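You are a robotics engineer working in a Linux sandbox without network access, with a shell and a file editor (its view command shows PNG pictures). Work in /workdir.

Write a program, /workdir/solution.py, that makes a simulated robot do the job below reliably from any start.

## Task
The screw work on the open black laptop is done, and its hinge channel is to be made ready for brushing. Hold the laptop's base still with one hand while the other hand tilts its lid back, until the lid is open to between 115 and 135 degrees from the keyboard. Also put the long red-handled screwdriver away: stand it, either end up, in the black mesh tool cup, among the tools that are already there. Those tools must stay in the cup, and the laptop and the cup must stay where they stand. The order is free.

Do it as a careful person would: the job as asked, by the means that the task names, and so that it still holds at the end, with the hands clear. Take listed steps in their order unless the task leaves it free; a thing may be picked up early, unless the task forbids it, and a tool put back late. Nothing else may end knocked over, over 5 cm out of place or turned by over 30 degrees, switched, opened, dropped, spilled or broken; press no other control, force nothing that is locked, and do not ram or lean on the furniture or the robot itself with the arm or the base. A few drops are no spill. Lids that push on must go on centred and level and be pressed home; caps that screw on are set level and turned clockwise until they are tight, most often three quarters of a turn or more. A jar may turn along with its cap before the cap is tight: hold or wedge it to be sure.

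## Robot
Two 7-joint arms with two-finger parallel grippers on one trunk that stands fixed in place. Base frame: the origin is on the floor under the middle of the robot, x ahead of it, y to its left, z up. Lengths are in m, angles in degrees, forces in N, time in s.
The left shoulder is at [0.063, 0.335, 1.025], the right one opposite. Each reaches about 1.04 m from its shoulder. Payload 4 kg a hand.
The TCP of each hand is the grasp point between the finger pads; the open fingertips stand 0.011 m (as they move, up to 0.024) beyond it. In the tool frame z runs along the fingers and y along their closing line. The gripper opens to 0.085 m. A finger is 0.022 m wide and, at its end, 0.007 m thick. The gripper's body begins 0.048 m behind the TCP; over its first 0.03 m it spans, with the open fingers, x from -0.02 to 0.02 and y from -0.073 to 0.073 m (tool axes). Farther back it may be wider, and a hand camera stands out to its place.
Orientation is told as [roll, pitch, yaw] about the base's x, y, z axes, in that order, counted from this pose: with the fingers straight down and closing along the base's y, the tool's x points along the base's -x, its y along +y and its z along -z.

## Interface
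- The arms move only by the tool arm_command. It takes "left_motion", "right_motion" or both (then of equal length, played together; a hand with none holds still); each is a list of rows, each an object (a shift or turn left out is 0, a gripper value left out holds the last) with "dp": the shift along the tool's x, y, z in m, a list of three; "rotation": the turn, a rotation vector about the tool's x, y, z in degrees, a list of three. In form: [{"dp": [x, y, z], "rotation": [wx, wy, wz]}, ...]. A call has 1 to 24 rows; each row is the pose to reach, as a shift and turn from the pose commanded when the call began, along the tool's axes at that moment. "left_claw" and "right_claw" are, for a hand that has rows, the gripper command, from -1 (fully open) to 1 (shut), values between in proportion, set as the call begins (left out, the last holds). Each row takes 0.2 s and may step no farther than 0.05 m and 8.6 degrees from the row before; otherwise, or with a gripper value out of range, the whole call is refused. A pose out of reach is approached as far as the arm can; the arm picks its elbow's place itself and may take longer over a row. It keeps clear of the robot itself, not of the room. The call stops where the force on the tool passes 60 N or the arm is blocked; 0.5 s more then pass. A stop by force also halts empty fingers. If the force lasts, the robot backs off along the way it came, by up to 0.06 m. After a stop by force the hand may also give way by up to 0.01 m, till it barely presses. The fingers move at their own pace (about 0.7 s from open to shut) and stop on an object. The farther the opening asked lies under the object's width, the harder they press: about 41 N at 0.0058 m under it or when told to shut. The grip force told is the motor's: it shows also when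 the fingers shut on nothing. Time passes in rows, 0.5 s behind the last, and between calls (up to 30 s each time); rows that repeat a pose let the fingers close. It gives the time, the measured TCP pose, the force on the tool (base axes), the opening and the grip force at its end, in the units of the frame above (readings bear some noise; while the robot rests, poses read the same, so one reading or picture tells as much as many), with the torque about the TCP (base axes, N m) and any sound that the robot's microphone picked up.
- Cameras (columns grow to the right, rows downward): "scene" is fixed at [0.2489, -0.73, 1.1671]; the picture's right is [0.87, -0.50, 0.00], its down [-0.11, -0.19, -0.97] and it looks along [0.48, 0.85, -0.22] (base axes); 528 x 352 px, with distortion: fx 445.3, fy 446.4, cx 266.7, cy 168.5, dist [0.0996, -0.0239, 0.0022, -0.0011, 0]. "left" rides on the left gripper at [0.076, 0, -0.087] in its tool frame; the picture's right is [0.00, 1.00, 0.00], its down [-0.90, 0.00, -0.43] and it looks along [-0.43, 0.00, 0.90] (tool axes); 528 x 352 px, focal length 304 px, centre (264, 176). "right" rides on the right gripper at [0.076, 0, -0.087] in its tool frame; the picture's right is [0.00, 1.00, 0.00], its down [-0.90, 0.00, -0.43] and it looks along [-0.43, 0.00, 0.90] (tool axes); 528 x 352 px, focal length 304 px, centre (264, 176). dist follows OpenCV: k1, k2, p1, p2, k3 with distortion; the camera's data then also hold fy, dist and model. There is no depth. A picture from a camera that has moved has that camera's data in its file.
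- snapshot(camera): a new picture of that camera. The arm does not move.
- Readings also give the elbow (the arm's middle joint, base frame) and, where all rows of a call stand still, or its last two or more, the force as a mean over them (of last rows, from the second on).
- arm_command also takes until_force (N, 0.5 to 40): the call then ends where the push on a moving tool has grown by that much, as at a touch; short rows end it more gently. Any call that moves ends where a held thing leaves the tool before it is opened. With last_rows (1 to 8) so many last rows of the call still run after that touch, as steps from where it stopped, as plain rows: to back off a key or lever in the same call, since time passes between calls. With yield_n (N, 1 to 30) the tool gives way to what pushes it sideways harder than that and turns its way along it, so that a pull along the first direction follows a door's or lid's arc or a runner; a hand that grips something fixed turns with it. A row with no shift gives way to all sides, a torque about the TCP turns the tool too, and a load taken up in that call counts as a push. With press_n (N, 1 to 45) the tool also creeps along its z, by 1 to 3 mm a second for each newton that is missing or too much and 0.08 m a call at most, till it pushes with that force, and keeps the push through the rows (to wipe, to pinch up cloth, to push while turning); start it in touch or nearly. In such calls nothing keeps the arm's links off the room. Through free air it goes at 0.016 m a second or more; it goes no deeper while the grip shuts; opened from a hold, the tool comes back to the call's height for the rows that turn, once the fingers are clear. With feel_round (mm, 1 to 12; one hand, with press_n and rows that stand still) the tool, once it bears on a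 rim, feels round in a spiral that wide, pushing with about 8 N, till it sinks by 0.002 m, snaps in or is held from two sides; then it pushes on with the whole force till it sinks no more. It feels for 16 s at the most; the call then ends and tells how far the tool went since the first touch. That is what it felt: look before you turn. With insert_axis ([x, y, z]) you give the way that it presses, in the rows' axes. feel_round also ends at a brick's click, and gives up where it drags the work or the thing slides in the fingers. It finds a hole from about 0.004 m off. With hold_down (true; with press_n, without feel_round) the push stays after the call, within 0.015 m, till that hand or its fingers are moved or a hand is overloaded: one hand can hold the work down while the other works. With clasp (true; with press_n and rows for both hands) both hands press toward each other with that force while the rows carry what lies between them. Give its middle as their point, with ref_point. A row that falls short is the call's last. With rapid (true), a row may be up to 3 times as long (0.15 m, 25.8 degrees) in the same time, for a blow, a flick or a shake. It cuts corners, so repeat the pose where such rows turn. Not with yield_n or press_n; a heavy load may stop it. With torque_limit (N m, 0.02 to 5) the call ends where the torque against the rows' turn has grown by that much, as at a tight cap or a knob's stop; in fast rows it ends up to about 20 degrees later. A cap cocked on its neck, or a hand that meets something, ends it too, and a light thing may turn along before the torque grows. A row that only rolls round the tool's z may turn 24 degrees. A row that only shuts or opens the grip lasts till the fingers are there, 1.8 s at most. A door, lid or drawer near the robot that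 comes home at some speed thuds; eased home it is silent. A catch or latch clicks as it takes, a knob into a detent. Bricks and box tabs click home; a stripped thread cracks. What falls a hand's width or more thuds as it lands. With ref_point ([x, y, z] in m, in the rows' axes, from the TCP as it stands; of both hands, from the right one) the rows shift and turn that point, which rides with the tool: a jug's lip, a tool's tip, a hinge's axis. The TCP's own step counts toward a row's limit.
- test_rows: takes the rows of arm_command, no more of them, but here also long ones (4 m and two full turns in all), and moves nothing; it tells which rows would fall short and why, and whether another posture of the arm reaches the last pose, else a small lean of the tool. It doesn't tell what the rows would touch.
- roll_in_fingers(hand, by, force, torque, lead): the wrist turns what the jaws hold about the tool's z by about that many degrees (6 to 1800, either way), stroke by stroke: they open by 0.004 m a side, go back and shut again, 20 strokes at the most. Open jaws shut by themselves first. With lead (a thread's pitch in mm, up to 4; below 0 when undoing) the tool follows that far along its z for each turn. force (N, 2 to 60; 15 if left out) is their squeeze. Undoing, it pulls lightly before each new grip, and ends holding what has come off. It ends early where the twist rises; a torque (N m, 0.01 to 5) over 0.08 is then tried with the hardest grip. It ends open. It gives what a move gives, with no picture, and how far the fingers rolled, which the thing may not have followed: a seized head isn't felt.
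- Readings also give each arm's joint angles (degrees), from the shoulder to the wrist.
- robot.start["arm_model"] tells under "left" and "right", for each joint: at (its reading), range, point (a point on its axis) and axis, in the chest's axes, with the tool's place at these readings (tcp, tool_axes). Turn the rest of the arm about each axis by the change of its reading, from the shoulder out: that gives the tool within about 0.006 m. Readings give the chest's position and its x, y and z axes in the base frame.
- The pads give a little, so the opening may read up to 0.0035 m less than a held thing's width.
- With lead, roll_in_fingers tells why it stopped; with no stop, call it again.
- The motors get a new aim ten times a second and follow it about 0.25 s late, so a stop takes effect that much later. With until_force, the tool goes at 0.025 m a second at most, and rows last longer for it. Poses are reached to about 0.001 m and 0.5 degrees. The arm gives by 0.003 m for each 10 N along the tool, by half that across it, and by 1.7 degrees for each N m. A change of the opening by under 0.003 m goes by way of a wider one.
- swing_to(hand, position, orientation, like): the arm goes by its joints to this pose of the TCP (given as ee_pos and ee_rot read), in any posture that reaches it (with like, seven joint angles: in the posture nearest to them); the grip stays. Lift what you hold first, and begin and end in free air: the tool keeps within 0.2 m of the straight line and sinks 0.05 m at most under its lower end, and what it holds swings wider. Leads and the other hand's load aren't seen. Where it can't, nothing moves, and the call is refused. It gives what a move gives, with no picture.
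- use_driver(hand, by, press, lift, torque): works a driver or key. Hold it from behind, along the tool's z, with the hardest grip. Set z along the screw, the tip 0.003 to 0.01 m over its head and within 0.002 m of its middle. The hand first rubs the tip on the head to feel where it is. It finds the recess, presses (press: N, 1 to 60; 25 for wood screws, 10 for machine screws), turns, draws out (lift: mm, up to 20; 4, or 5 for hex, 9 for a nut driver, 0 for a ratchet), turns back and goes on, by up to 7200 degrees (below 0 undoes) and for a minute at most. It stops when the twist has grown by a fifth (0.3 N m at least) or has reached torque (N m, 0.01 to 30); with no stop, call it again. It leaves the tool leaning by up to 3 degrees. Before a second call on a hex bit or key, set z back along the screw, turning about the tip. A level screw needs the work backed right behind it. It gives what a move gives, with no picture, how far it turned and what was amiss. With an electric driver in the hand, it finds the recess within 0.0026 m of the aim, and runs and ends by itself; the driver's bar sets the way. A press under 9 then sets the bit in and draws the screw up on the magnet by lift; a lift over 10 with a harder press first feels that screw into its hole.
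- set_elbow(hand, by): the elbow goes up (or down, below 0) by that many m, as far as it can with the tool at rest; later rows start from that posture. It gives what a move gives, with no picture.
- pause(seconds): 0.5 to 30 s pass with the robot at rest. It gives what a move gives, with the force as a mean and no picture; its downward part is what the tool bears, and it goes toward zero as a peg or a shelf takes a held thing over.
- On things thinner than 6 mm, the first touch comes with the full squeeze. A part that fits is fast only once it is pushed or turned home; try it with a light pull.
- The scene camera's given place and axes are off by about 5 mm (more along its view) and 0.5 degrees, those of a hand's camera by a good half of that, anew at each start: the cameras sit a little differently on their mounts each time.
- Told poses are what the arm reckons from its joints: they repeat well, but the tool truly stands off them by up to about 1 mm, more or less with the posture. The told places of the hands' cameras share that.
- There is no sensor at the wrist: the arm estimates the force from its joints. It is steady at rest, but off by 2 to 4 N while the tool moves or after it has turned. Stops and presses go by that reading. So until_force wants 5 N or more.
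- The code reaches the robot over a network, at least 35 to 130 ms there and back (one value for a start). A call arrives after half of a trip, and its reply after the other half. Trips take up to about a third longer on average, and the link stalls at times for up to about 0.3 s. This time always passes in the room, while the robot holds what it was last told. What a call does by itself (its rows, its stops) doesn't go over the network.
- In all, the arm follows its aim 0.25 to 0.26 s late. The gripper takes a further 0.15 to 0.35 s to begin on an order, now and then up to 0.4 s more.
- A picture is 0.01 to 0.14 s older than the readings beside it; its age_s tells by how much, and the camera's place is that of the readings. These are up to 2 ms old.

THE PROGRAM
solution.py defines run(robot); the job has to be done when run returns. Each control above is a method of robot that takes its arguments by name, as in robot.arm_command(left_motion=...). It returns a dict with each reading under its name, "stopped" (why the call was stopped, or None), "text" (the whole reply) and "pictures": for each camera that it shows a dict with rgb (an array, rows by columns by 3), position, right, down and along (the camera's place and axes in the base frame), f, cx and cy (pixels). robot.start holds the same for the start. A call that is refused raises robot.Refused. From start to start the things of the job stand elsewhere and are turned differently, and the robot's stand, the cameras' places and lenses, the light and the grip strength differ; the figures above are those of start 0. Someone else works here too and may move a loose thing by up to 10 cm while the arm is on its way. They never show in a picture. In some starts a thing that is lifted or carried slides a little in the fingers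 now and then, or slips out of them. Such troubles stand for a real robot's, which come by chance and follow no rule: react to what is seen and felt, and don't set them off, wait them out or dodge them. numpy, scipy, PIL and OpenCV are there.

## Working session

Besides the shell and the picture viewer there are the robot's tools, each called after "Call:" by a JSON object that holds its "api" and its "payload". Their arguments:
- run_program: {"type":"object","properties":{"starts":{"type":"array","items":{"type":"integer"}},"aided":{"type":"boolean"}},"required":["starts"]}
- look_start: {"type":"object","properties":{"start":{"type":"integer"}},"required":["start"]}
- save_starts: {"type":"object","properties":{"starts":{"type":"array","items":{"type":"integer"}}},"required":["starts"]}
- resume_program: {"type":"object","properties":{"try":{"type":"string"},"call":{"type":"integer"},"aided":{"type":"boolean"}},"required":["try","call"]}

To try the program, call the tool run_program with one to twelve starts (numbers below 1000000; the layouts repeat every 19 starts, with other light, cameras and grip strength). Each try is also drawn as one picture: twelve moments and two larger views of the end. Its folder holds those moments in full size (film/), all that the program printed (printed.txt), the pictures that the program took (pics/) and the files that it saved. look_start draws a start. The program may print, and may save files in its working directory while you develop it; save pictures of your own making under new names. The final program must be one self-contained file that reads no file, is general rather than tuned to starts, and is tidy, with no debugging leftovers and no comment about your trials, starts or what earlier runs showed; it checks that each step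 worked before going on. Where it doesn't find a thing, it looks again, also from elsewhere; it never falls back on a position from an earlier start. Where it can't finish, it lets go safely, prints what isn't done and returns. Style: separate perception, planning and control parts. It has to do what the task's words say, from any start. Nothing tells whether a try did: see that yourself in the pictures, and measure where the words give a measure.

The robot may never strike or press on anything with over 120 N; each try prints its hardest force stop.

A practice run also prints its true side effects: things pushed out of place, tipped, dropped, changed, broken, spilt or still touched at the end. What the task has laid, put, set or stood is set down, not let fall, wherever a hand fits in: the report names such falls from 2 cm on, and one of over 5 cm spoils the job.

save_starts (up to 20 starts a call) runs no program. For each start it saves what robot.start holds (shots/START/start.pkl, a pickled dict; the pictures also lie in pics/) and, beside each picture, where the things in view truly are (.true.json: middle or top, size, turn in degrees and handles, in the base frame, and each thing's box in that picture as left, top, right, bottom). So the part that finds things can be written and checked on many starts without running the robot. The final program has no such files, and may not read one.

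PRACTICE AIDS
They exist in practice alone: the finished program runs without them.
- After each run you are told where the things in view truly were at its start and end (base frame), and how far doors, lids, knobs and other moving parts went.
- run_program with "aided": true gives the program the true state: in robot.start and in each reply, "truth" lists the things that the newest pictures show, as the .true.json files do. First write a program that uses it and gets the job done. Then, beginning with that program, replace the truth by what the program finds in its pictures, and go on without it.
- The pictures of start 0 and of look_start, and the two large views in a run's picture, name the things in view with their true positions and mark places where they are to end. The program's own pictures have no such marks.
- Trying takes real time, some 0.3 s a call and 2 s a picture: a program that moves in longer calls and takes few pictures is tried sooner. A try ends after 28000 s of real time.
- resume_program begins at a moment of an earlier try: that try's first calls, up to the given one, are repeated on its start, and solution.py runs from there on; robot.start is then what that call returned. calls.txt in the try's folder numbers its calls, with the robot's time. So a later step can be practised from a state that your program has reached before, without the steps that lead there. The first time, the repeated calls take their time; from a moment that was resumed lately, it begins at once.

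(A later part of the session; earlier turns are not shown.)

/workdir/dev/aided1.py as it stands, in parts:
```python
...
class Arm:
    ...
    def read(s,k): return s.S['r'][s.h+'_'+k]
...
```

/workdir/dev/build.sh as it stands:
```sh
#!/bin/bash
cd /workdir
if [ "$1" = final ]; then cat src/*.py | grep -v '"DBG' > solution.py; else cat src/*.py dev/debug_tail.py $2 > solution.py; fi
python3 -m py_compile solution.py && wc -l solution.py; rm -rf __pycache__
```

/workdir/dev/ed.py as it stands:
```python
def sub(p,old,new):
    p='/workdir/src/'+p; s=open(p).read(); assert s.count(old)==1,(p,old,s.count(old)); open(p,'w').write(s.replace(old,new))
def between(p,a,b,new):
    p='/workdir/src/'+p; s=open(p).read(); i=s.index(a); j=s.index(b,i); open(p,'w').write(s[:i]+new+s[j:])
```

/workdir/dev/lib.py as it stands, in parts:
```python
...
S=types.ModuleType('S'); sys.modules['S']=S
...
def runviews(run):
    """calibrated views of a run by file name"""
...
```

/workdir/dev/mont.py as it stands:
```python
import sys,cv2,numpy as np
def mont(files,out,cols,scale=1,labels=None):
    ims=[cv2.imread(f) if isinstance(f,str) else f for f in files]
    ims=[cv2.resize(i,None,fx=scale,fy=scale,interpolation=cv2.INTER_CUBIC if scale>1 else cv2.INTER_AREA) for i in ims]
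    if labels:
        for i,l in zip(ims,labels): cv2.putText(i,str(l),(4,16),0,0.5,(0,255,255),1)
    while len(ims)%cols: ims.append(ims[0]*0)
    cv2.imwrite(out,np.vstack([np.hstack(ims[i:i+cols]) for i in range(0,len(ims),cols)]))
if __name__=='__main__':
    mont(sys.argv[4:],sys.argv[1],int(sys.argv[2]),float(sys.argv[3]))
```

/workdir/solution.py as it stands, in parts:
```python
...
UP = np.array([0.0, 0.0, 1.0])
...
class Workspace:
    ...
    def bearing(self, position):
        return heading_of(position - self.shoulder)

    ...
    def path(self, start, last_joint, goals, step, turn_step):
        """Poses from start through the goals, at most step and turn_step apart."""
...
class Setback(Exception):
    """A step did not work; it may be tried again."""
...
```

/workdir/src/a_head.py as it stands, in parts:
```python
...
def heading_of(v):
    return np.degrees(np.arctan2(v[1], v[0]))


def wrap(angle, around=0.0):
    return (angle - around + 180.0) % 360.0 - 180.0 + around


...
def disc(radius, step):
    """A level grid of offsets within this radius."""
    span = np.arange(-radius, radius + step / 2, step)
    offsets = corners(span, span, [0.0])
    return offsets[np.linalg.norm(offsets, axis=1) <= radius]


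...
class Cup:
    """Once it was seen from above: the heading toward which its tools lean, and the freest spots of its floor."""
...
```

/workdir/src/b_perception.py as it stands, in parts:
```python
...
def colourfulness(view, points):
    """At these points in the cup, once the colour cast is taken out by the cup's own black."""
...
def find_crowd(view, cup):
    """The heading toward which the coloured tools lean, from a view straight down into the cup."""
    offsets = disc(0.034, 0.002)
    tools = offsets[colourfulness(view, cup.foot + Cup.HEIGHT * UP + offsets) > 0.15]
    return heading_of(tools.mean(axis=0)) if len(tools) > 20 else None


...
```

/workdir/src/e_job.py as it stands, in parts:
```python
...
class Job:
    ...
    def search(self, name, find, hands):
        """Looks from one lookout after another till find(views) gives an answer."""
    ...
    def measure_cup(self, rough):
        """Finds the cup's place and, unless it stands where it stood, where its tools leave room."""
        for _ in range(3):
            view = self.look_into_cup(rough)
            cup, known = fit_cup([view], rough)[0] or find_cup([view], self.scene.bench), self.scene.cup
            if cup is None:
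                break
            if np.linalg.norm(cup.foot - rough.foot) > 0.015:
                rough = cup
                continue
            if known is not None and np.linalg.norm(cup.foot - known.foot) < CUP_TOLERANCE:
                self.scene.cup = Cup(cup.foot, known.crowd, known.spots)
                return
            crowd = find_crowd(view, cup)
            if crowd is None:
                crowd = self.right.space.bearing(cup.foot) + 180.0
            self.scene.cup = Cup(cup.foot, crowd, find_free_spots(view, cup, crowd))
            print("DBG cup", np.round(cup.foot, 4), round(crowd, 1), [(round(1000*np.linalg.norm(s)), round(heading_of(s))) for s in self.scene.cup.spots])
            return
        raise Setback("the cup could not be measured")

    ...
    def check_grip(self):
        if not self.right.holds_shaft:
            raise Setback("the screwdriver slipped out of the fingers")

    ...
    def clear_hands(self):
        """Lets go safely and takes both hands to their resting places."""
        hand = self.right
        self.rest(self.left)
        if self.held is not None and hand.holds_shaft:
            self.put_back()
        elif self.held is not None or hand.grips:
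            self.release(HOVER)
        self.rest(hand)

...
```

Call:
{"api": "run_program", "payload": {"starts": [28,29,30,31,32,33], "aided": true}}

```text
start 28: the program ran to its end; ended at 195 s after 113 calls; force stops 0; side effects: none; picture: runs/016_start28/film.png
truly, at the start (base frame, m): open laptop middle [0.63, 0.226, 0.779], turned -91.0 degrees; laptop lid middle [0.733, 0.223, 0.898], turned to 85.0 degrees (shut 0.0, open 135.0); red screwdriver middle [0.593, -0.03, 0.78], turned -90.0 degrees; mesh tool cup middle [0.64, -0.17, 0.82], turned -90.0 degrees; black screwdriver middle [0.631, -0.148, 0.854], turned -87.0 degrees; long nose pliers middle [0.61, -0.171, 0.85], turned -88.0 degrees; orange screwdriver middle [0.636, -0.161, 0.838], turned -89.0 degrees; teal precision screwdriver middle [0.634, -0.186, 0.84], turned -98.0 degrees; teal precision screwdriver middle [0.633, -0.171, 0.833], turned -88.0 degrees; grey precision screwdriver middle [0.65, -0.163, 0.83], turned -143.0 degrees; wad of old tape middle [0.569, -0.211, 0.775]; right arrow key middle [0.597, 0.105, 0.787], slid to -0.0 (shut 0.0, open 0.001); loose letter t keycap middle [0.715, -0.185, 0.771], turned -78.0 degrees; page down key middle [0.609, 0.105, 0.787], slid to -0.0 (shut 0.0, open 0.001); down arrow key middle [0.598, 0.126, 0.787], slid to -0.0 (shut 0.0, open 0.001)
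truly, at the end (base frame, m): open laptop middle [0.63, 0.226, 0.779], turned -91.0 degrees; laptop lid middle [0.733, 0.223, 0.898], turned to 85.0 degrees (shut 0.0, open 135.0); red screwdriver middle [0.649, -0.197, 0.877], turned -179.0 degrees; mesh tool cup middle [0.64, -0.17, 0.82], turned -90.0 degrees; black screwdriver middle [0.631, -0.148, 0.854], turned -87.0 degrees; teal precision screwdriver middle [0.633, -0.185, 0.84], turned -98.0 degrees; orange screwdriver middle [0.636, -0.161, 0.838], turned -89.0 degrees; long nose pliers middle [0.61, -0.171, 0.85], turned -88.0 degrees; teal precision screwdriver middle [0.634, -0.171, 0.833], turned -88.0 degrees; grey precision screwdriver middle [0.651, -0.163, 0.83], turned -143.0 degrees; right click key middle [0.541, 0.227, 0.787], slid to -0.0 (shut 0.0, open 0.001); touchpad middle [0.568, 0.246, 0.787], slid to -0.0 (shut 0.0, open 0.001); space key middle [0.61, 0.248, 0.787], slid to -0.0 (shut 0.0, open 0.001); right alt key middle [0.609, 0.199, 0.787], slid to -0.0 (shut 0.0, open 0.001); menu key middle [0.609, 0.183, 0.787], slid to -0.0 (shut 0.0, open 0.001); letter n key middle [0.627, 0.226, 0.787], slid to -0.0 (shut 0.0, open 0.001)
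truly, parts that move: laptop lid turns from 0 (shut) to 135 (open) degrees: 85 at the start, 85 to 85 on the way, 85 at the end; right arrow key slides from 0 (shut) to 1 (open) mm: -0 at the start, -0 to -0 on the way, -0 at the end; page down key slides from 0 (shut) to 1 (open) mm: -0 at the start, -0 to -0 on the way, -0 at the end; down arrow key slides from 0 (shut) to 1 (open) mm: -0 at the start, -0 to -0 on the way, -0 at the end; right click key slides from 0 (shut) to 1 (open) mm: -0 at the start, -0 to -0 on the way, -0 at the end; touchpad slides from 0 (shut) to 1 (open) mm: -0 at the start, -0 to -0 on the way, -0 at the end; space key slides from 0 (shut) to 1 (open) mm: -0 at the start, -0 to -0 on the way, -0 at the end; right alt key slides from 0 (shut) to 1 (open) mm: -0 at the start, -0 to -0 on the way, -0 at the end
start 28
DBG mount [-0.0017  0.0022 -0.0027  0.1303] 0.61
DBG mount [ 0.001  -0.0008 -0.0068 -0.0289] 0.58
DBG laptop [0.6295 0.225  0.769 ]
DBG cup [ 0.6404 -0.1688  0.769 ] -172.9 [(28, -75), (28, -47), (28, -7)]
DBG driver [ 0.7002 -0.0286  0.7782] [-0.999 -0.001  0.035] True
DBG hover Grasp(along=0.134, pitch=18, spin=0, flipped=False) [ 0.0012 -0.0009  0.    ] 0.94
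room 0.06149140003964404 0.0908123416936269
DBG cup [ 0.6404 -0.1692  0.769 ] -174.0 [(28, -72), (28, -4), (28, -44)]
DBG driver [0.6618 0.0122 0.7778] [-0.821 -0.57   0.035] True
DBG hover Grasp(along=0.134, pitch=18, spin=0, flipped=False) [ 0.001  -0.0005  0.    ] 0.95
DBG held [ 0.1293 -0.      0.0618] [-0.0695  0.     -0.0028] [-0.0008 -0.     -0.    ] [0.0017 0.001  0.    ] 0.0053
DBG held [ 0.13   -0.      0.0621] [-0.0689  0.     -0.002 ] [ 0.0007 -0.      0.0003] [0.0014 0.0006 0.    ] 0.0053
DBG gap -0.0029
DBG final butt [ 0.0099 -0.022   0.0033] mid [ 0.6498 -0.1955  0.8782]
The screwdriver leans by 2 degrees.
True

start 29: the program ran to its end; ended at 202 s after 117 calls; force stops 0; side effects: none; picture: runs/016_start29/film.png
truly, at the start (base frame, m): open laptop middle [0.68, 0.226, 0.779], turned -91.0 degrees; laptop lid middle [0.783, 0.223, 0.898], turned to 85.0 degrees (shut 0.0, open 135.0); red screwdriver middle [0.643, -0.03, 0.78], turned -90.0 degrees; mesh tool cup middle [0.69, -0.17, 0.82], turned -90.0 degrees; black screwdriver middle [0.681, -0.148, 0.854], turned -87.0 degrees; long nose pliers middle [0.66, -0.171, 0.85], turned -88.0 degrees; orange screwdriver middle [0.686, -0.161, 0.838], turned -89.0 degrees; teal precision screwdriver middle [0.684, -0.186, 0.84], turned -98.0 degrees; teal precision screwdriver middle [0.683, -0.171, 0.833], turned -88.0 degrees; grey precision screwdriver middle [0.7, -0.163, 0.83], turned -143.0 degrees; wad of old tape middle [0.619, -0.211, 0.775]; right arrow key middle [0.647, 0.105, 0.787], slid to -0.0 (shut 0.0, open 0.001); page down key middle [0.659, 0.105, 0.787], slid to -0.0 (shut 0.0, open 0.001); down arrow key middle [0.648, 0.126, 0.787], slid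 to -0.0 (shut 0.0, open 0.001); up arrow key middle [0.66, 0.125, 0.787], slid to -0.0 (shut 0.0, open 0.001); left arrow key middle [0.648, 0.146, 0.787], slid to -0.0 (shut 0.0, open 0.001)
truly, at the end (base frame, m): open laptop middle [0.68, 0.226, 0.779], turned -91.0 degrees; laptop lid middle [0.783, 0.223, 0.898], turned to 85.0 degrees (shut 0.0, open 135.0); red screwdriver middle [0.697, -0.196, 0.877], turned 174.0 degrees; mesh tool cup middle [0.69, -0.17, 0.82], turned -90.0 degrees; black screwdriver middle [0.681, -0.149, 0.855], turned -87.0 degrees; long nose pliers middle [0.66, -0.17, 0.85], turned -90.0 degrees; teal precision screwdriver middle [0.682, -0.182, 0.839], turned -101.0 degrees; orange screwdriver middle [0.687, -0.16, 0.838], turned -87.0 degrees; teal precision screwdriver middle [0.684, -0.17, 0.833], turned -88.0 degrees; grey precision screwdriver middle [0.701, -0.163, 0.83], turned -133.0 degrees; right click key middle [0.591, 0.227, 0.787], slid to -0.0 (shut 0.0, open 0.001); touchpad middle [0.618, 0.246, 0.787], slid to -0.0 (shut 0.0, open 0.001); wad of old tape middle [0.619, -0.211, 0.775]; space key middle [0.66, 0.248, 0.787], slid to -0.0 (shut 0.0, open 0.001); right alt key middle [0.659, 0.199, 0.787], slid to -0.0 (shut 0.0, open 0.001); menu key middle [0.659, 0.183, 0.787], slid to -0.0 (shut 0.0, open 0.001)
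truly, parts that move: laptop lid turns from 0 (shut) to 135 (open) degrees: 85 at the start, 85 to 85 on the way, 85 at the end; right arrow key slides from 0 (shut) to 1 (open) mm: -0 at the start, -0 to -0 on the way, -0 at the end; page down key slides from 0 (shut) to 1 (open) mm: -0 at the start, -0 to -0 on the way, -0 at the end; down arrow key slides from 0 (shut) to 1 (open) mm: -0 at the start, -0 to -0 on the way, -0 at the end; up arrow key slides from 0 (shut) to 1 (open) mm: -0 at the start, -0 to -0 on the way, -0 at the end; left arrow key slides from 0 (shut) to 1 (open) mm: -0 at the start, -0 to -0 on the way, -0 at the end; right click key slides from 0 (shut) to 1 (open) mm: -0 at the start, -0 to -0 on the way, -0 at the end; touchpad slides from 0 (shut) to 1 (open) mm: -0 at the start, -0 to -0 on the way, -0 at the end
start 29
DBG mount [-0.0023 -0.0004  0.0072  0.1498] 0.71
DBG mount [ 0.001  -0.0028  0.0012  0.042 ] 0.65
DBG laptop [0.6794 0.2267 0.7693]
DBG cup [ 0.6888 -0.1704  0.7693] -175.3 [(28, -73), (28, -45), (28, -17)]
DBG driver [ 0.7479 -0.0305  0.7801] [-1.    -0.004  0.018] True
DBG hover Grasp(along=0.134, pitch=18, spin=0, flipped=False) [0.002  0.0015 0.    ] 0.94
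room 0.05393247989482531 0.06571719467175358
DBG cup [ 0.6891 -0.1705  0.7693] -175.9 [(28, -74), (28, -46), (28, -18)]
DBG driver [0.5741 0.0288 0.7783] [ 0.849 -0.527  0.038] True
DBG hover Grasp(along=0.134, pitch=0, spin=0, flipped=False) [0.0018 0.0004 0.    ] 0.94
DBG held [ 0.1359 -0.      0.0149] [-0.0731  0.      0.0158] [ 0.0016 -0.     -0.0016] [0.0021 0.0024 0.    ] 0.0047
DBG held [ 0.1349 -0.      0.0141] [-0.0741  0.      0.0165] [-0.0009 -0.     -0.0009] [0.0021 0.0024 0.    ] 0.0047
DBG gap 0.0007
DBG final butt [ 0.0052 -0.0239  0.0041] mid [ 0.6955 -0.1957  0.8794]
The screwdriver leans by 1 degrees.
True

start 30: the program ran to its end; ended at 181 s after 112 calls; force stops 0; side effects: none; picture: runs/016_start30/film.png
truly, at the start (base frame, m): open laptop middle [0.58, 0.176, 0.779], turned -91.0 degrees; laptop lid middle [0.683, 0.173, 0.898], turned to 85.0 degrees (shut 0.0, open 135.0); red screwdriver middle [0.543, -0.08, 0.78], turned -90.0 degrees; mesh tool cup middle [0.59, -0.22, 0.82], turned -90.0 degrees; black screwdriver middle [0.581, -0.198, 0.854], turned -87.0 degrees; orange screwdriver middle [0.586, -0.211, 0.838], turned -89.0 degrees; long nose pliers middle [0.56, -0.221, 0.85], turned -88.0 degrees; teal precision screwdriver middle [0.584, -0.236, 0.84], turned -98.0 degrees; teal precision screwdriver middle [0.583, -0.221, 0.833], turned -88.0 degrees; grey precision screwdriver middle [0.6, -0.213, 0.83], turned -143.0 degrees; right click key middle [0.491, 0.177, 0.787], slid to -0.0 (shut 0.0, open 0.001); touchpad middle [0.518, 0.196, 0.787], slid to -0.0 (shut 0.0, open 0.001); space key middle [0.56, 0.198, 0.787], slid to -0.0 (shut 0.0, open 0.001); right alt key middle [0.559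, 0.149, 0.787], slid to -0.0 (shut 0.0, open 0.001); menu key middle [0.559, 0.133, 0.787], slid to -0.0 (shut 0.0, open 0.001); right ctrl key middle [0.558, 0.115, 0.787], slid to -0.0 (shut 0.0, open 0.001)
truly, at the end (base frame, m): open laptop middle [0.58, 0.176, 0.779], turned -91.0 degrees; laptop lid middle [0.683, 0.173, 0.898], turned to 85.0 degrees (shut 0.0, open 135.0); red screwdriver middle [0.598, -0.246, 0.877], turned -170.0 degrees; mesh tool cup middle [0.59, -0.22, 0.82], turned -90.0 degrees; black screwdriver middle [0.581, -0.198, 0.854], turned -87.0 degrees; orange screwdriver middle [0.587, -0.21, 0.838], turned -89.0 degrees; long nose pliers middle [0.56, -0.221, 0.85], turned -88.0 degrees; teal precision screwdriver middle [0.583, -0.234, 0.839], turned -96.0 degrees; teal precision screwdriver middle [0.584, -0.221, 0.833], turned -88.0 degrees; grey precision screwdriver middle [0.601, -0.213, 0.83], turned -144.0 degrees; left alt key middle [0.561, 0.247, 0.787], slid to -0.0 (shut 0.0, open 0.001); home key middle [0.562, 0.264, 0.787], slid to -0.0 (shut 0.0, open 0.001); letter c key middle [0.578, 0.232, 0.787], slid to -0.0 (shut 0.0, open 0.001); space key middle [0.56, 0.198, 0.787], slid to -0.0 (shut 0.0, open 0.001); letter x key middle [0.579, 0.25, 0.787], slid to -0.0 (shut 0.0, open 0.001); letter v key middle [0.578, 0.213, 0.787], slid to -0.0 (shut 0.0, open 0.001)
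truly, parts that move: laptop lid turns from 0 (shut) to 135 (open) degrees: 85 at the start, 85 to 85 on the way, 85 at the end; right click key slides from 0 (shut) to 1 (open) mm: -0 at the start, -0 to -0 on the way, -0 at the end; touchpad slides from 0 (shut) to 1 (open) mm: -0 at the start, -0 to -0 on the way, -0 at the end; space key slides from 0 (shut) to 1 (open) mm: -0 at the start, -0 to -0 on the way, -0 at the end; right alt key slides from 0 (shut) to 1 (open) mm: -0 at the start, -0 to -0 on the way, -0 at the end; menu key slides from 0 (shut) to 1 (open) mm: -0 at the start, -0 to -0 on the way, -0 at the end; right ctrl key slides from 0 (shut) to 1 (open) mm: -0 at the start, -0 to -0 on the way, -0 at the end; left alt key slides from 0 (shut) to 1 (open) mm: -0 at the start, -0 to -0 on the way, -0 at the end
start 30
DBG mount [-1.000e-04 -1.400e-03 -5.000e-04  1.207e-01] 0.59
DBG mount [-0.0027 -0.0007  0.0066  0.1588] 0.79
DBG laptop [0.5782 0.1773 0.7691]
DBG cup [ 0.5895 -0.2202  0.7691] -173.9 [(28, -64), (28, -36), (28, -4)]
DBG driver [ 0.6491 -0.0797  0.777 ] [-0.999  0.001  0.044] True
DBG hover Grasp(along=0.134, pitch=18, spin=0, flipped=False) [ 0.0016 -0.0013  0.    ] 0.94
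room 0.041182363970802834 0.015406790576559484
DBG cup [ 0.5894 -0.2202  0.7691] -174.6 [(28, -73), (28, -45), (28, 63)]
DBG driver [ 0.5838 -0.161   0.7757] [0.611 0.772 0.176] False
DBG hover Grasp(along=0.134, pitch=0, spin=0, flipped=True) [-0.0002 -0.0004  0.0006] 0.86
DBG held [-0.1335  0.      0.0137] [ 0.0753 -0.      0.023 ] [ 0.0001  0.     -0.002 ] [0.0003 0.0008 0.    ] 0.0052
DBG held [-0.1333  0.      0.0125] [ 0.0754 -0.      0.0246] [ 0.0002  0.     -0.0013] [-0.0001  0.001   0.    ] 0.0052
DBG gap -0.0017
DBG final butt [ 0.0085 -0.0249  0.0035] mid [ 0.5973 -0.2457  0.8785]
The screwdriver leans by 0 degrees.
True

start 31: the program ran to its end; ended at 144 s after 83 calls; force stops 0; side effects: none; picture: runs/016_start31/film.png
truly, at the start (base frame, m): open laptop middle [0.58, 0.127, 0.779], turned -91.0 degrees; laptop lid middle [0.683, 0.123, 0.898], turned to 85.0 degrees (shut 0.0, open 135.0); red screwdriver middle [0.543, -0.13, 0.78], turned -90.0 degrees; mesh tool cup middle [0.59, -0.27, 0.82], turned -90.0 degrees; black screwdriver middle [0.581, -0.248, 0.854], turned -87.0 degrees; long nose pliers middle [0.56, -0.271, 0.85], turned -88.0 degrees; orange screwdriver middle [0.586, -0.261, 0.838], turned -89.0 degrees; teal precision screwdriver middle [0.584, -0.286, 0.84], turned -98.0 degrees; teal precision screwdriver middle [0.583, -0.271, 0.833], turned -88.0 degrees; grey precision screwdriver middle [0.601, -0.263, 0.83], turned -143.0 degrees; right click key middle [0.49, 0.127, 0.787], slid to -0.0 (shut 0.0, open 0.001); touchpad middle [0.518, 0.146, 0.787], slid to -0.0 (shut 0.0, open 0.001); wad of old tape middle [0.519, -0.311, 0.775]; home key middle [0.562, 0.214, 0.787], slid to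 -0.0 (shut 0.0, open 0.001); left alt key middle [0.561, 0.197, 0.787], slid to -0.0 (shut 0.0, open 0.001); fn key middle [0.562, 0.229, 0.787], slid to -0.0 (shut 0.0, open 0.001)
truly, at the end (base frame, m): open laptop middle [0.58, 0.127, 0.779], turned -91.0 degrees; laptop lid middle [0.683, 0.123, 0.898], turned to 85.0 degrees (shut 0.0, open 135.0); red screwdriver middle [0.596, -0.298, 0.877], turned -175.0 degrees; mesh tool cup middle [0.589, -0.27, 0.82], turned -90.0 degrees; black screwdriver middle [0.581, -0.248, 0.855], turned -88.0 degrees; orange screwdriver middle [0.586, -0.26, 0.838], turned -89.0 degrees; long nose pliers middle [0.56, -0.27, 0.85], turned -90.0 degrees; teal precision screwdriver middle [0.582, -0.283, 0.839], turned -100.0 degrees; teal precision screwdriver middle [0.584, -0.27, 0.833], turned -88.0 degrees; grey precision screwdriver middle [0.6, -0.263, 0.83], turned -143.0 degrees; fn key middle [0.562, 0.229, 0.787], slid to -0.0 (shut 0.0, open 0.001); left ctrl key middle [0.562, 0.248, 0.787], slid to -0.0 (shut 0.0, open 0.001); home key middle [0.562, 0.214, 0.787], slid to -0.0 (shut 0.0, open 0.001); left alt key middle [0.561, 0.197, 0.787], slid to -0.0 (shut 0.0, open 0.001); left shift key middle [0.58, 0.243, 0.787], slid to -0.0 (shut 0.0, open 0.001); letter z key middle [0.579, 0.219, 0.787], slid to -0.0 (shut 0.0, open 0.001)
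truly, parts that move: laptop lid turns from 0 (shut) to 135 (open) degrees: 85 at the start, 85 to 85 on the way, 85 at the end; right click key slides from 0 (shut) to 1 (open) mm: -0 at the start, -0 to -0 on the way, -0 at the end; touchpad slides from 0 (shut) to 1 (open) mm: -0 at the start, -0 to -0 on the way, -0 at the end; home key slides from 0 (shut) to 1 (open) mm: -0 at the start, -0 to -0 on the way, -0 at the end; left alt key slides from 0 (shut) to 1 (open) mm: -0 at the start, -0 to -0 on the way, -0 at the end; fn key slides from 0 (shut) to 1 (open) mm: -0 at the start, -0 to -0 on the way, -0 at the end; left ctrl key slides from 0 (shut) to 1 (open) mm: -0 at the start, -0 to -0 on the way, -0 at the end; letter z key slides from 0 (shut) to 1 (open) mm: -0 at the start, -0 to -0 on the way, -0 at the end
start 31
DBG mount [ 0.0006  0.0009 -0.0019 -0.0416] 0.57
DBG mount [-0.0013  0.0041  0.0016  0.0287] 0.75
DBG laptop [0.5805 0.1274 0.7692]
DBG cup [ 0.5903 -0.2708  0.7692] -173.5 [(28, -76), (28, -48), (28, -4)]
DBG driver [ 0.6502 -0.1308  0.7776] [-0.999 -0.001  0.032] True
DBG hover Grasp(along=0.134, pitch=18, spin=0, flipped=False) [0.0005 0.0004 0.    ] 0.94
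DBG held [ 0.1298 -0.      0.0608] [-0.0694  0.     -0.0026] [ 0.     -0.      0.0001] [-0.0401 -0.0382  0.    ] 0.0052
DBG cup [ 0.5904 -0.2706  0.7692] -174.3 [(28, -76), (28, -48), (28, 60)]
DBG held [ 0.1301 -0.      0.0601] [-0.0689  0.     -0.0036] [ 0.0003  0.     -0.0007] [-0.0004  0.0017  0.    ] 0.0052
DBG held [ 0.1299 -0.      0.0598] [-0.0696  0.     -0.0025] [-0.0002 -0.     -0.0004] [-0.0005  0.0015  0.    ] 0.0052
DBG gap -0.0015
DBG final butt [ 0.0059 -0.0275  0.0031] mid [ 0.5965 -0.2983  0.8783]
The screwdriver leans by 0 degrees.
True

start 32: the program ran to its end; ended at 147 s after 103 calls; force stops 0; side effects: none; picture: runs/016_start32/film.png
truly, at the start (base frame, m): open laptop middle [0.63, 0.127, 0.779], turned -91.0 degrees; laptop lid middle [0.733, 0.123, 0.898], turned to 85.0 degrees (shut 0.0, open 135.0); red screwdriver middle [0.593, -0.13, 0.78], turned -90.0 degrees; mesh tool cup middle [0.64, -0.27, 0.82], turned -90.0 degrees; black screwdriver middle [0.631, -0.248, 0.854], turned -87.0 degrees; right click key middle [0.54, 0.127, 0.787], slid to -0.0 (shut 0.0, open 0.001); touchpad middle [0.568, 0.146, 0.787], slid to -0.0 (shut 0.0, open 0.001); left alt key middle [0.611, 0.197, 0.787], slid to -0.0 (shut 0.0, open 0.001); home key middle [0.612, 0.214, 0.787], slid to -0.0 (shut 0.0, open 0.001); long nose pliers middle [0.61, -0.271, 0.85], turned -88.0 degrees; space key middle [0.61, 0.148, 0.787], slid to -0.0 (shut 0.0, open 0.001); fn key middle [0.612, 0.229, 0.787], slid to -0.0 (shut 0.0, open 0.001); orange screwdriver middle [0.636, -0.261, 0.838], turned -89.0 degrees; left ctrl key middle [0.612, 0.248, 0.787], slid to -0.0 (shut 0.0, open 0.001); letter c key middle [0.628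, 0.182, 0.787], slid to -0.0 (shut 0.0, open 0.001); letter x key middle [0.629, 0.2, 0.787], slid to -0.0 (shut 0.0, open 0.001)
truly, at the end (base frame, m): open laptop middle [0.63, 0.127, 0.779], turned -91.0 degrees; laptop lid middle [0.733, 0.123, 0.898], turned to 85.0 degrees (shut 0.0, open 135.0); red screwdriver middle [0.647, -0.298, 0.877], turned -177.0 degrees; mesh tool cup middle [0.64, -0.27, 0.82], turned -90.0 degrees; black screwdriver middle [0.631, -0.248, 0.854], turned -87.0 degrees; orange screwdriver middle [0.636, -0.261, 0.838], turned -89.0 degrees; long nose pliers middle [0.61, -0.271, 0.85], turned -88.0 degrees; teal precision screwdriver middle [0.633, -0.284, 0.84], turned -98.0 degrees; teal precision screwdriver middle [0.634, -0.271, 0.833], turned -88.0 degrees; grey precision screwdriver middle [0.651, -0.263, 0.83], turned -143.0 degrees; fn key middle [0.612, 0.229, 0.787], slid to -0.0 (shut 0.0, open 0.001); left ctrl key middle [0.612, 0.248, 0.787], slid to -0.0 (shut 0.0, open 0.001); home key middle [0.612, 0.214, 0.787], slid to -0.0 (shut 0.0, open 0.001); left alt key middle [0.611, 0.197, 0.787], slid to -0.0 (shut 0.0, open 0.001); left shift key middle [0.63, 0.243, 0.787], slid to -0.0 (shut 0.0, open 0.001); letter z key middle [0.629, 0.219, 0.787], slid to -0.0 (shut 0.0, open 0.001)
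truly, parts that move: laptop lid turns from 0 (shut) to 135 (open) degrees: 85 at the start, 85 to 85 on the way, 85 at the end; right click key slides from 0 (shut) to 1 (open) mm: -0 at the start, -0 to -0 on the way, -0 at the end; touchpad slides from 0 (shut) to 1 (open) mm: -0 at the start, -0 to -0 on the way, -0 at the end; left alt key slides from 0 (shut) to 1 (open) mm: -0 at the start, -0 to -0 on the way, -0 at the end; home key slides from 0 (shut) to 1 (open) mm: -0 at the start, -0 to -0 on the way, -0 at the end; space key slides from 0 (shut) to 1 (open) mm: -0 at the start, -0 to -0 on the way, -0 at the end; fn key slides from 0 (shut) to 1 (open) mm: -0 at the start, -0 to -0 on the way, -0 at the end; left ctrl key slides from 0 (shut) to 1 (open) mm: -0 at the start, -0 to -0 on the way, -0 at the end
start 32
DBG mount [ 0.0028  0.0017 -0.0053 -0.0651] 0.54
DBG mount [ 0.0018 -0.0004  0.0026  0.0961] 0.72
DBG laptop [0.6284 0.1248 0.7693]
DBG cup [ 0.6404 -0.2711  0.7693] -173.6 [(28, -76), (28, -48), (28, -20)]
DBG driver [ 0.6999 -0.1317  0.7768] [-0.999 -0.002  0.032] True
DBG hover Grasp(along=0.134, pitch=18, spin=0, flipped=False) [0. 0. 0.] 0.0
Setback: the screwdriver is no longer where it was seen.
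DBG driver [ 0.6999 -0.1318  0.7781] [-0.999 -0.002  0.034] True
DBG hover Grasp(along=0.134, pitch=18, spin=0, flipped=False) [0.0008 0.0017 0.    ] 0.94
DBG held [ 0.1288 -0.      0.0587] [-0.0702  0.     -0.0052] [-0.0002 -0.     -0.0018] [-0.0015  0.0012  0.    ] 0.0052
DBG held [ 0.1283 -0.      0.0578] [-0.0714  0.     -0.0039] [-0.0005 -0.     -0.001 ] [-0.0016  0.0011  0.    ] 0.0052
DBG gap -0.0004
DBG final butt [ 0.0057 -0.0285  0.0035] mid [ 0.6469 -0.2987  0.8787]
The screwdriver leans by 1 degrees.
True

start 33: the program ran to its end; ended at 121 s after 83 calls; force stops 0; side effects: none; picture: runs/016_start33/film.png
truly, at the start (base frame, m): open laptop middle [0.58, 0.176, 0.779], turned -91.0 degrees; laptop lid middle [0.683, 0.173, 0.898], turned to 85.0 degrees (shut 0.0, open 135.0); red screwdriver middle [0.543, -0.08, 0.78], turned -90.0 degrees; mesh tool cup middle [0.59, -0.22, 0.82], turned -90.0 degrees; black screwdriver middle [0.581, -0.198, 0.854], turned -87.0 degrees; orange screwdriver middle [0.586, -0.211, 0.838], turned -89.0 degrees; long nose pliers middle [0.56, -0.221, 0.85], turned -88.0 degrees; teal precision screwdriver middle [0.584, -0.236, 0.84], turned -98.0 degrees; teal precision screwdriver middle [0.583, -0.221, 0.833], turned -88.0 degrees; grey precision screwdriver middle [0.6, -0.213, 0.83], turned -143.0 degrees; right arrow key middle [0.547, 0.055, 0.787], slid to -0.0 (shut 0.0, open 0.001); page down key middle [0.559, 0.055, 0.787], slid to -0.0 (shut 0.0, open 0.001); wad of old tape middle [0.519, -0.261, 0.775]; down arrow key middle [0.548, 0.076, 0.787], slid to -0.0 (shut 0.0, open 0.001); up arrow key middle [0.56, 0.075, 0.787], slid to -0.0 (shut 0.0, open 0.001);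 right shift key middle [0.575, 0.069, 0.787], slid to -0.0 (shut 0.0, open 0.001)
truly, at the end (base frame, m): open laptop middle [0.58, 0.176, 0.779], turned -91.0 degrees; laptop lid middle [0.683, 0.173, 0.898], turned to 85.0 degrees (shut 0.0, open 135.0); red screwdriver middle [0.611, -0.241, 0.877], turned 158.0 degrees; mesh tool cup middle [0.59, -0.22, 0.82], turned -90.0 degrees; black screwdriver middle [0.581, -0.197, 0.853], turned -85.0 degrees; orange screwdriver middle [0.586, -0.208, 0.837], turned -86.0 degrees; long nose pliers middle [0.56, -0.221, 0.85], turned -88.0 degrees; teal precision screwdriver middle [0.582, -0.23, 0.839], turned -96.0 degrees; teal precision screwdriver middle [0.582, -0.218, 0.834], turned -85.0 degrees; grey precision screwdriver middle [0.599, -0.202, 0.836], turned -133.0 degrees; left alt key middle [0.561, 0.247, 0.787], slid to -0.0 (shut 0.0, open 0.001); home key middle [0.562, 0.264, 0.787], slid to -0.0 (shut 0.0, open 0.001); letter c key middle [0.578, 0.232, 0.787], slid to -0.0 (shut 0.0, open 0.001); space key middle [0.56, 0.198, 0.787], slid to -0.0 (shut 0.0, open 0.001); letter x key middle [0.579, 0.25, 0.787], slid to -0.0 (shut 0.0, open 0.001); letter v key middle [0.578, 0.213, 0.787], slid to -0.0 (shut 0.0, open 0.001)
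truly, parts that move: laptop lid turns from 0 (shut) to 135 (open) degrees: 85 at the start, 85 to 85 on the way, 85 at the end; right arrow key slides from 0 (shut) to 1 (open) mm: -0 at the start, -0 to -0 on the way, -0 at the end; page down key slides from 0 (shut) to 1 (open) mm: -0 at the start, -0 to -0 on the way, -0 at the end; down arrow key slides from 0 (shut) to 1 (open) mm: -0 at the start, -0 to -0 on the way, -0 at the end; up arrow key slides from 0 (shut) to 1 (open) mm: -0 at the start, -0 to -0 on the way, -0 at the end; right shift key slides from 0 (shut) to 1 (open) mm: -0 at the start, -0 to -0 on the way, -0 at the end; backslash key slides from 0 (shut) to 1 (open) mm: -0 at the start, -0 to -0 on the way, -0 at the end; enter key slides from 0 (shut) to 1 (open) mm: -0 at the start, -0 to -0 on the way, -0 at the end
start 33
DBG mount [-0.002   0.0004  0.0002  0.0523] 0.65
DBG mount [-0.002  -0.0017  0.0029  0.1426] 0.71
DBG laptop [0.5785 0.1727 0.7704]
DBG cup [ 0.5895 -0.2202  0.7704] -177.5 [(28, -72), (28, -44), (28, -4)]
DBG driver [ 0.6493 -0.0798  0.7787] [-0.999 -0.     0.044] True
DBG hover Grasp(along=0.134, pitch=18, spin=0, flipped=False) [ 0.0017 -0.0007  0.    ] 0.95
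DBG held [ 0.1293 -0.      0.0599] [-0.0701  0.     -0.0024] [ 0.0006 -0.     -0.0003] [-0.0011  0.0011  0.    ] 0.0053
DBG held [ 0.1294 -0.      0.0598] [-0.0702  0.     -0.002 ] [ 0.0001  0.     -0.0001] [-0.0012  0.0009  0.    ] 0.0053
Setback: the screwdriver slipped out of the fingers.
DBG final butt [ 0.0212 -0.0209 -0.0018] mid [ 0.6104 -0.2414  0.8746]
The screwdriver leans by 0 degrees.
True
```

View /workdir/runs/016_start30/film.png

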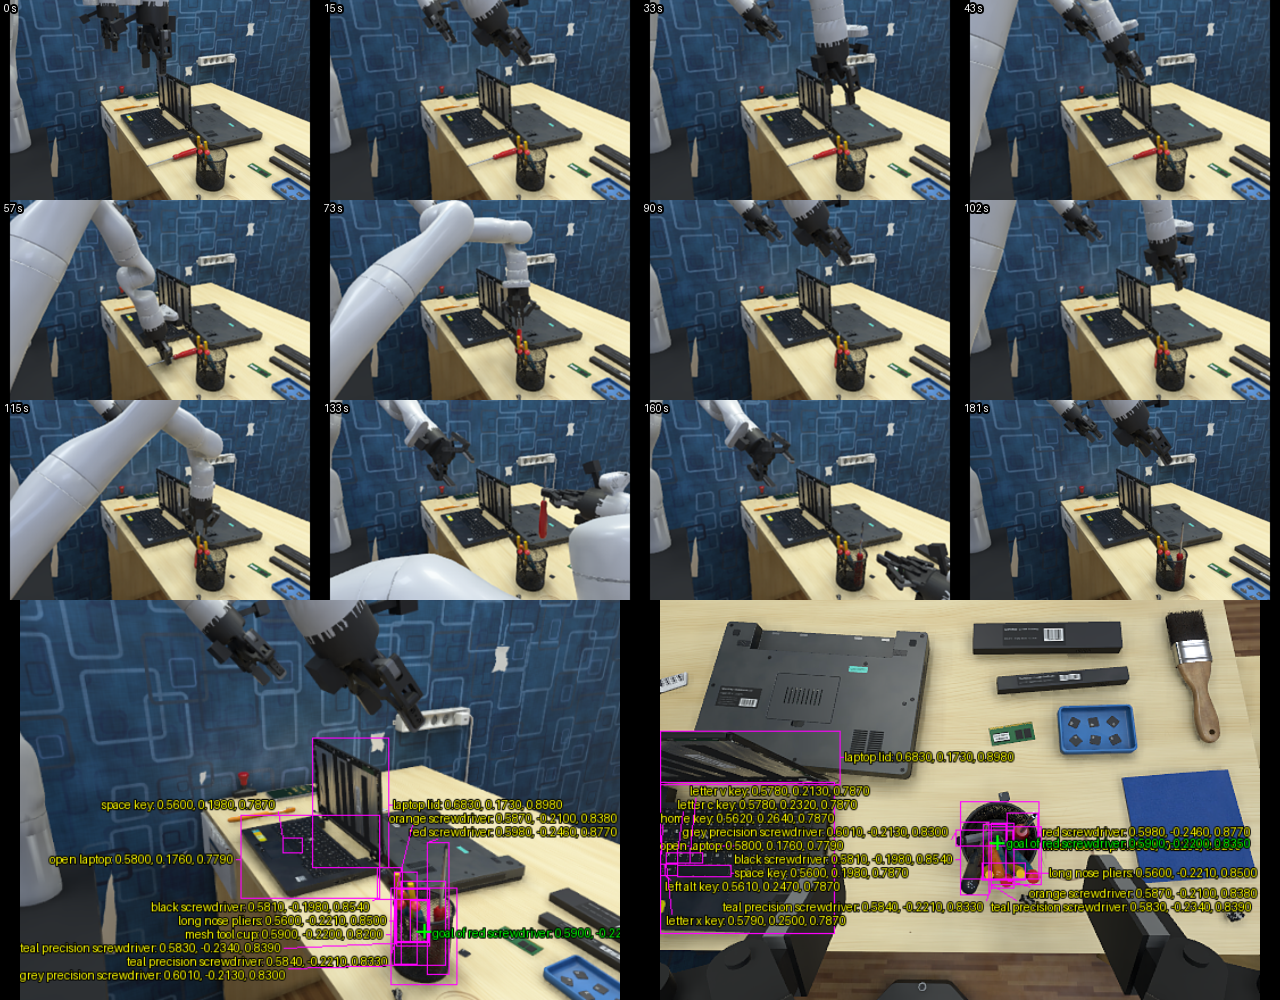

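```bash
cd /workdir; cat dev/t10.py; cat > dev/t12.py <<'EOF'
from lib import *
import re
for run in sorted(os.listdir('/workdir/runs')):
    try: txt=open(f'/workdir/runs/{run}/printed.txt').read()
    except Exception: continue
    m=re.search(r'DBG cup \[([^\]]*)\] (\S+) \[',txt)
    if not m: continue
    foot=np.array(m.group(1).split(),float); cup=S.Cup(foot)
    V=runviews(run)
    c=[(k,v) for k,v in V.items() if 'right' in k and np.linalg.norm((v.position-foot)[:2])<0.02]
    if not c: continue
    k,v=c[0]
    off=S.disc(0.034,0.002); col=S.colourfulness(v,foot+S.Cup.HEIGHT*S.UP+off)
    t=off[col>=0.3*col.max()]; w=col**2@off
    print(run,m.group(2),round(S.wrap(S.find_crowd(v,cup),-180),1),round(S.wrap(S.heading_of(t.mean(0)),-180),1),round(S.wrap(S.heading_of(w),-180),1),round(col.max(),2),len(t))
EOF
cd dev; timeout 550 python3 t12.py
```

```text
from lib import *
ims=[]
for run in sys.argv[1:]:
    V=runviews(run)
    for k,v in V.items():
        if 'right' in k and v.axes[2,2]<-0.96 and v.axes[0,2]<-0.15: break
    cup=S.find_cup([v],0.77)
    span=np.arange(-0.045,0.0451,0.001)
    xs,ys=np.meshgrid(span[::-1],span[::-1],indexing='ij')
    P=v.project(cup.foot+np.stack([xs,ys,0*xs+0.004],-1))
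    rgb=np.stack([S.map_coordinates(v.rgb[...,c],[P[...,1],P[...,0]],order=1) for c in (2,1,0)],-1)
    cr=S.find_crowd(v,cup); sp=S.find_free_spots(v,cup,cr)
    print(run,k,round(cr),[(round(1000*np.linalg.norm(s)), round(S.heading_of(s))) for s in sp], rgb[35:42,70:78].mean((0,1)), np.median(v.rgb[v.hidden>0],0)[::-1])
    g=lambda a:np.repeat(a[...,None],3,-1)
    ims.append(np.vstack([rgb*400,g(S.colourfulness(v,(cup.foot+np.stack([xs,ys,0*xs+0.004],-1)).reshape(-1,3)).reshape(xs.shape))*1600,g(v.sample('edges',P))*3000]))
im=np.clip(np.hstack(ims),0,255).astype(np.uint8)
cv2.imwrite('a.png',cv2.resize(im,None,fx=2.2,fy=2.2,interpolation=cv2.INTER_NEAREST))
011_start2 178.5 -177.1 -182.2 -190.7 0.68 157
011_start8 -176.7 -175.6 -183.9 -189.8 0.71 148
012_start11 -175.1 -174.4 -184.3 -190.4 0.71 128
013_start13 -176.4 -176.0 -180.1 -190.5 0.75 164
013_start14 -178.9 -174.1 -183.5 -190.3 0.71 150
013_start15 -178.5 -176.3 -182.9 -190.7 0.7 146
013_start16 157.0 -174.6 -176.4 -189.9 0.59 176
014_start20 -174.3 -173.9 -181.2 -189.7 0.68 141
014_start21 -172.3 -172.0 -176.0 -187.9 0.81 173
014_start22 -172.3 -172.3 -178.5 -189.5 0.76 154
014_start23 -172.4 -172.1 -176.8 -189.0 0.64 158
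014_start24 -175.2 -174.7 -179.4 -190.3 0.71 173
015_start22 -171.9 -172.2 -179.7 -190.0 0.74 157
015_start23 -174.5 -174.5 -177.2 -189.8 0.62 169
015_start25 -175.3 -175.3 -183.0 -191.0 0.73 142
015_start26 -173.8 -173.7 -175.5 -188.9 0.62 172
015_start27 -175.1 -174.8 -179.6 -190.1 0.72 148
016_start28 -172.9 -172.9 -183.6 -189.7 0.79 137
016_start29 -175.3 -175.3 -178.4 -189.5 0.76 166
016_start30 -173.9 -173.9 -181.2 -189.9 0.79 142
016_start31 -173.5 -173.5 -179.0 -189.9 0.69 158
016_start32 -173.6 -173.5 -178.3 -189.8 0.81 161
016_start33 -177.5 -177.3 -182.0 -191.0 0.62 144
```

```bash
cd /workdir; python3 - <<'EOF'
import sys; sys.path.insert(0,'dev')
from ed import *
sub('b_perception.py','''    tools = offsets[colourfulness(view, cup.foot + Cup.HEIGHT * UP + offsets) > 0.15]
    return heading_of(tools.mean(axis=0)) if len(tools) > 20 else None
''','''    colour = colourfulness(view, cup.foot + Cup.HEIGHT * UP + offsets)
    return heading_of(offsets[colour >= 0.21 * colour.max()].mean(axis=0))
''')
sub('e_job.py','''            if crowd is None:
                crowd = self.right.space.bearing(cup.foot) + 180.0
''','')
sub('e_job.py','''        if not self.right.holds_shaft:
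            raise Setback("the screwdriver slipped''','''        if not self.right.grips:
            raise Setback("the screwdriver slipped''')
sub('e_job.py','''if self.held is not None and hand.holds_shaft:''','''if self.held is not None and hand.grips:''')
EOF
cd dev; timeout 550 python3 t12.py | awk '{print $1,$2,$3}' | tr '\n' ';'; cd ..; dev/build.sh final; grep -n 'DBG\|.\{121,\}' solution.py; python3 - <<'EOF'
import ast,re
src=open('/workdir/solution.py').read()
t=ast.parse(src)
names=set()
for n in ast.walk(t):
    if isinstance(n,(ast.FunctionDef,ast.ClassDef)): names.add(n.name)
    if isinstance(n,ast.Name) and isinstance(n.ctx,ast.Store): names.add(n.id)
    if isinstance(n,ast.alias): names.add(n.asname or n.name)
    if isinstance(n,ast.arg): names.add(n.arg)
print('used once:',[n for n in names if len(re.findall(r'\b'+re.escape(n)+r'\b',src))<2])
for f in ast.walk(t):
    if isinstance(f,ast.FunctionDef):
        st={n.id for n in ast.walk(f) if isinstance(n,ast.Name) and isinstance(n.ctx,ast.Store)}|{a.arg for a in f.args.args}
        ld={n.id for n in ast.walk(f) if isinstance(n,ast.Name) and isinstance(n.ctx,ast.Load)}
        u=st-ld-{'_','self'}
        if u: print(f.name,u)
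EOF
```

```text
011_start2 178.5 -177.1;011_start8 -176.7 -175.8;012_start11 -175.1 -174.0;013_start13 -176.4 -176.0;013_start14 -178.9 -174.1;013_start15 -178.5 -176.0;013_start16 157.0 -175.3;014_start20 -174.3 -173.6;014_start21 -172.3 -172.2;014_start22 -172.3 -172.1;014_start23 -172.4 -172.5;014_start24 -175.2 -174.9;015_start22 -171.9 -173.0;015_start23 -174.5 -172.6;015_start25 -175.3 -175.6;015_start26 -173.8 -171.8;015_start27 -175.1 -174.6;016_start28 -172.9 -173.4;016_start29 -175.3 -175.5;016_start30 -173.9 -174.6;016_start31 -173.5 -173.8;016_start32 -173.6 -173.4;016_start33 -177.5 -177.3;1452 solution.py
used once: ['run']
```

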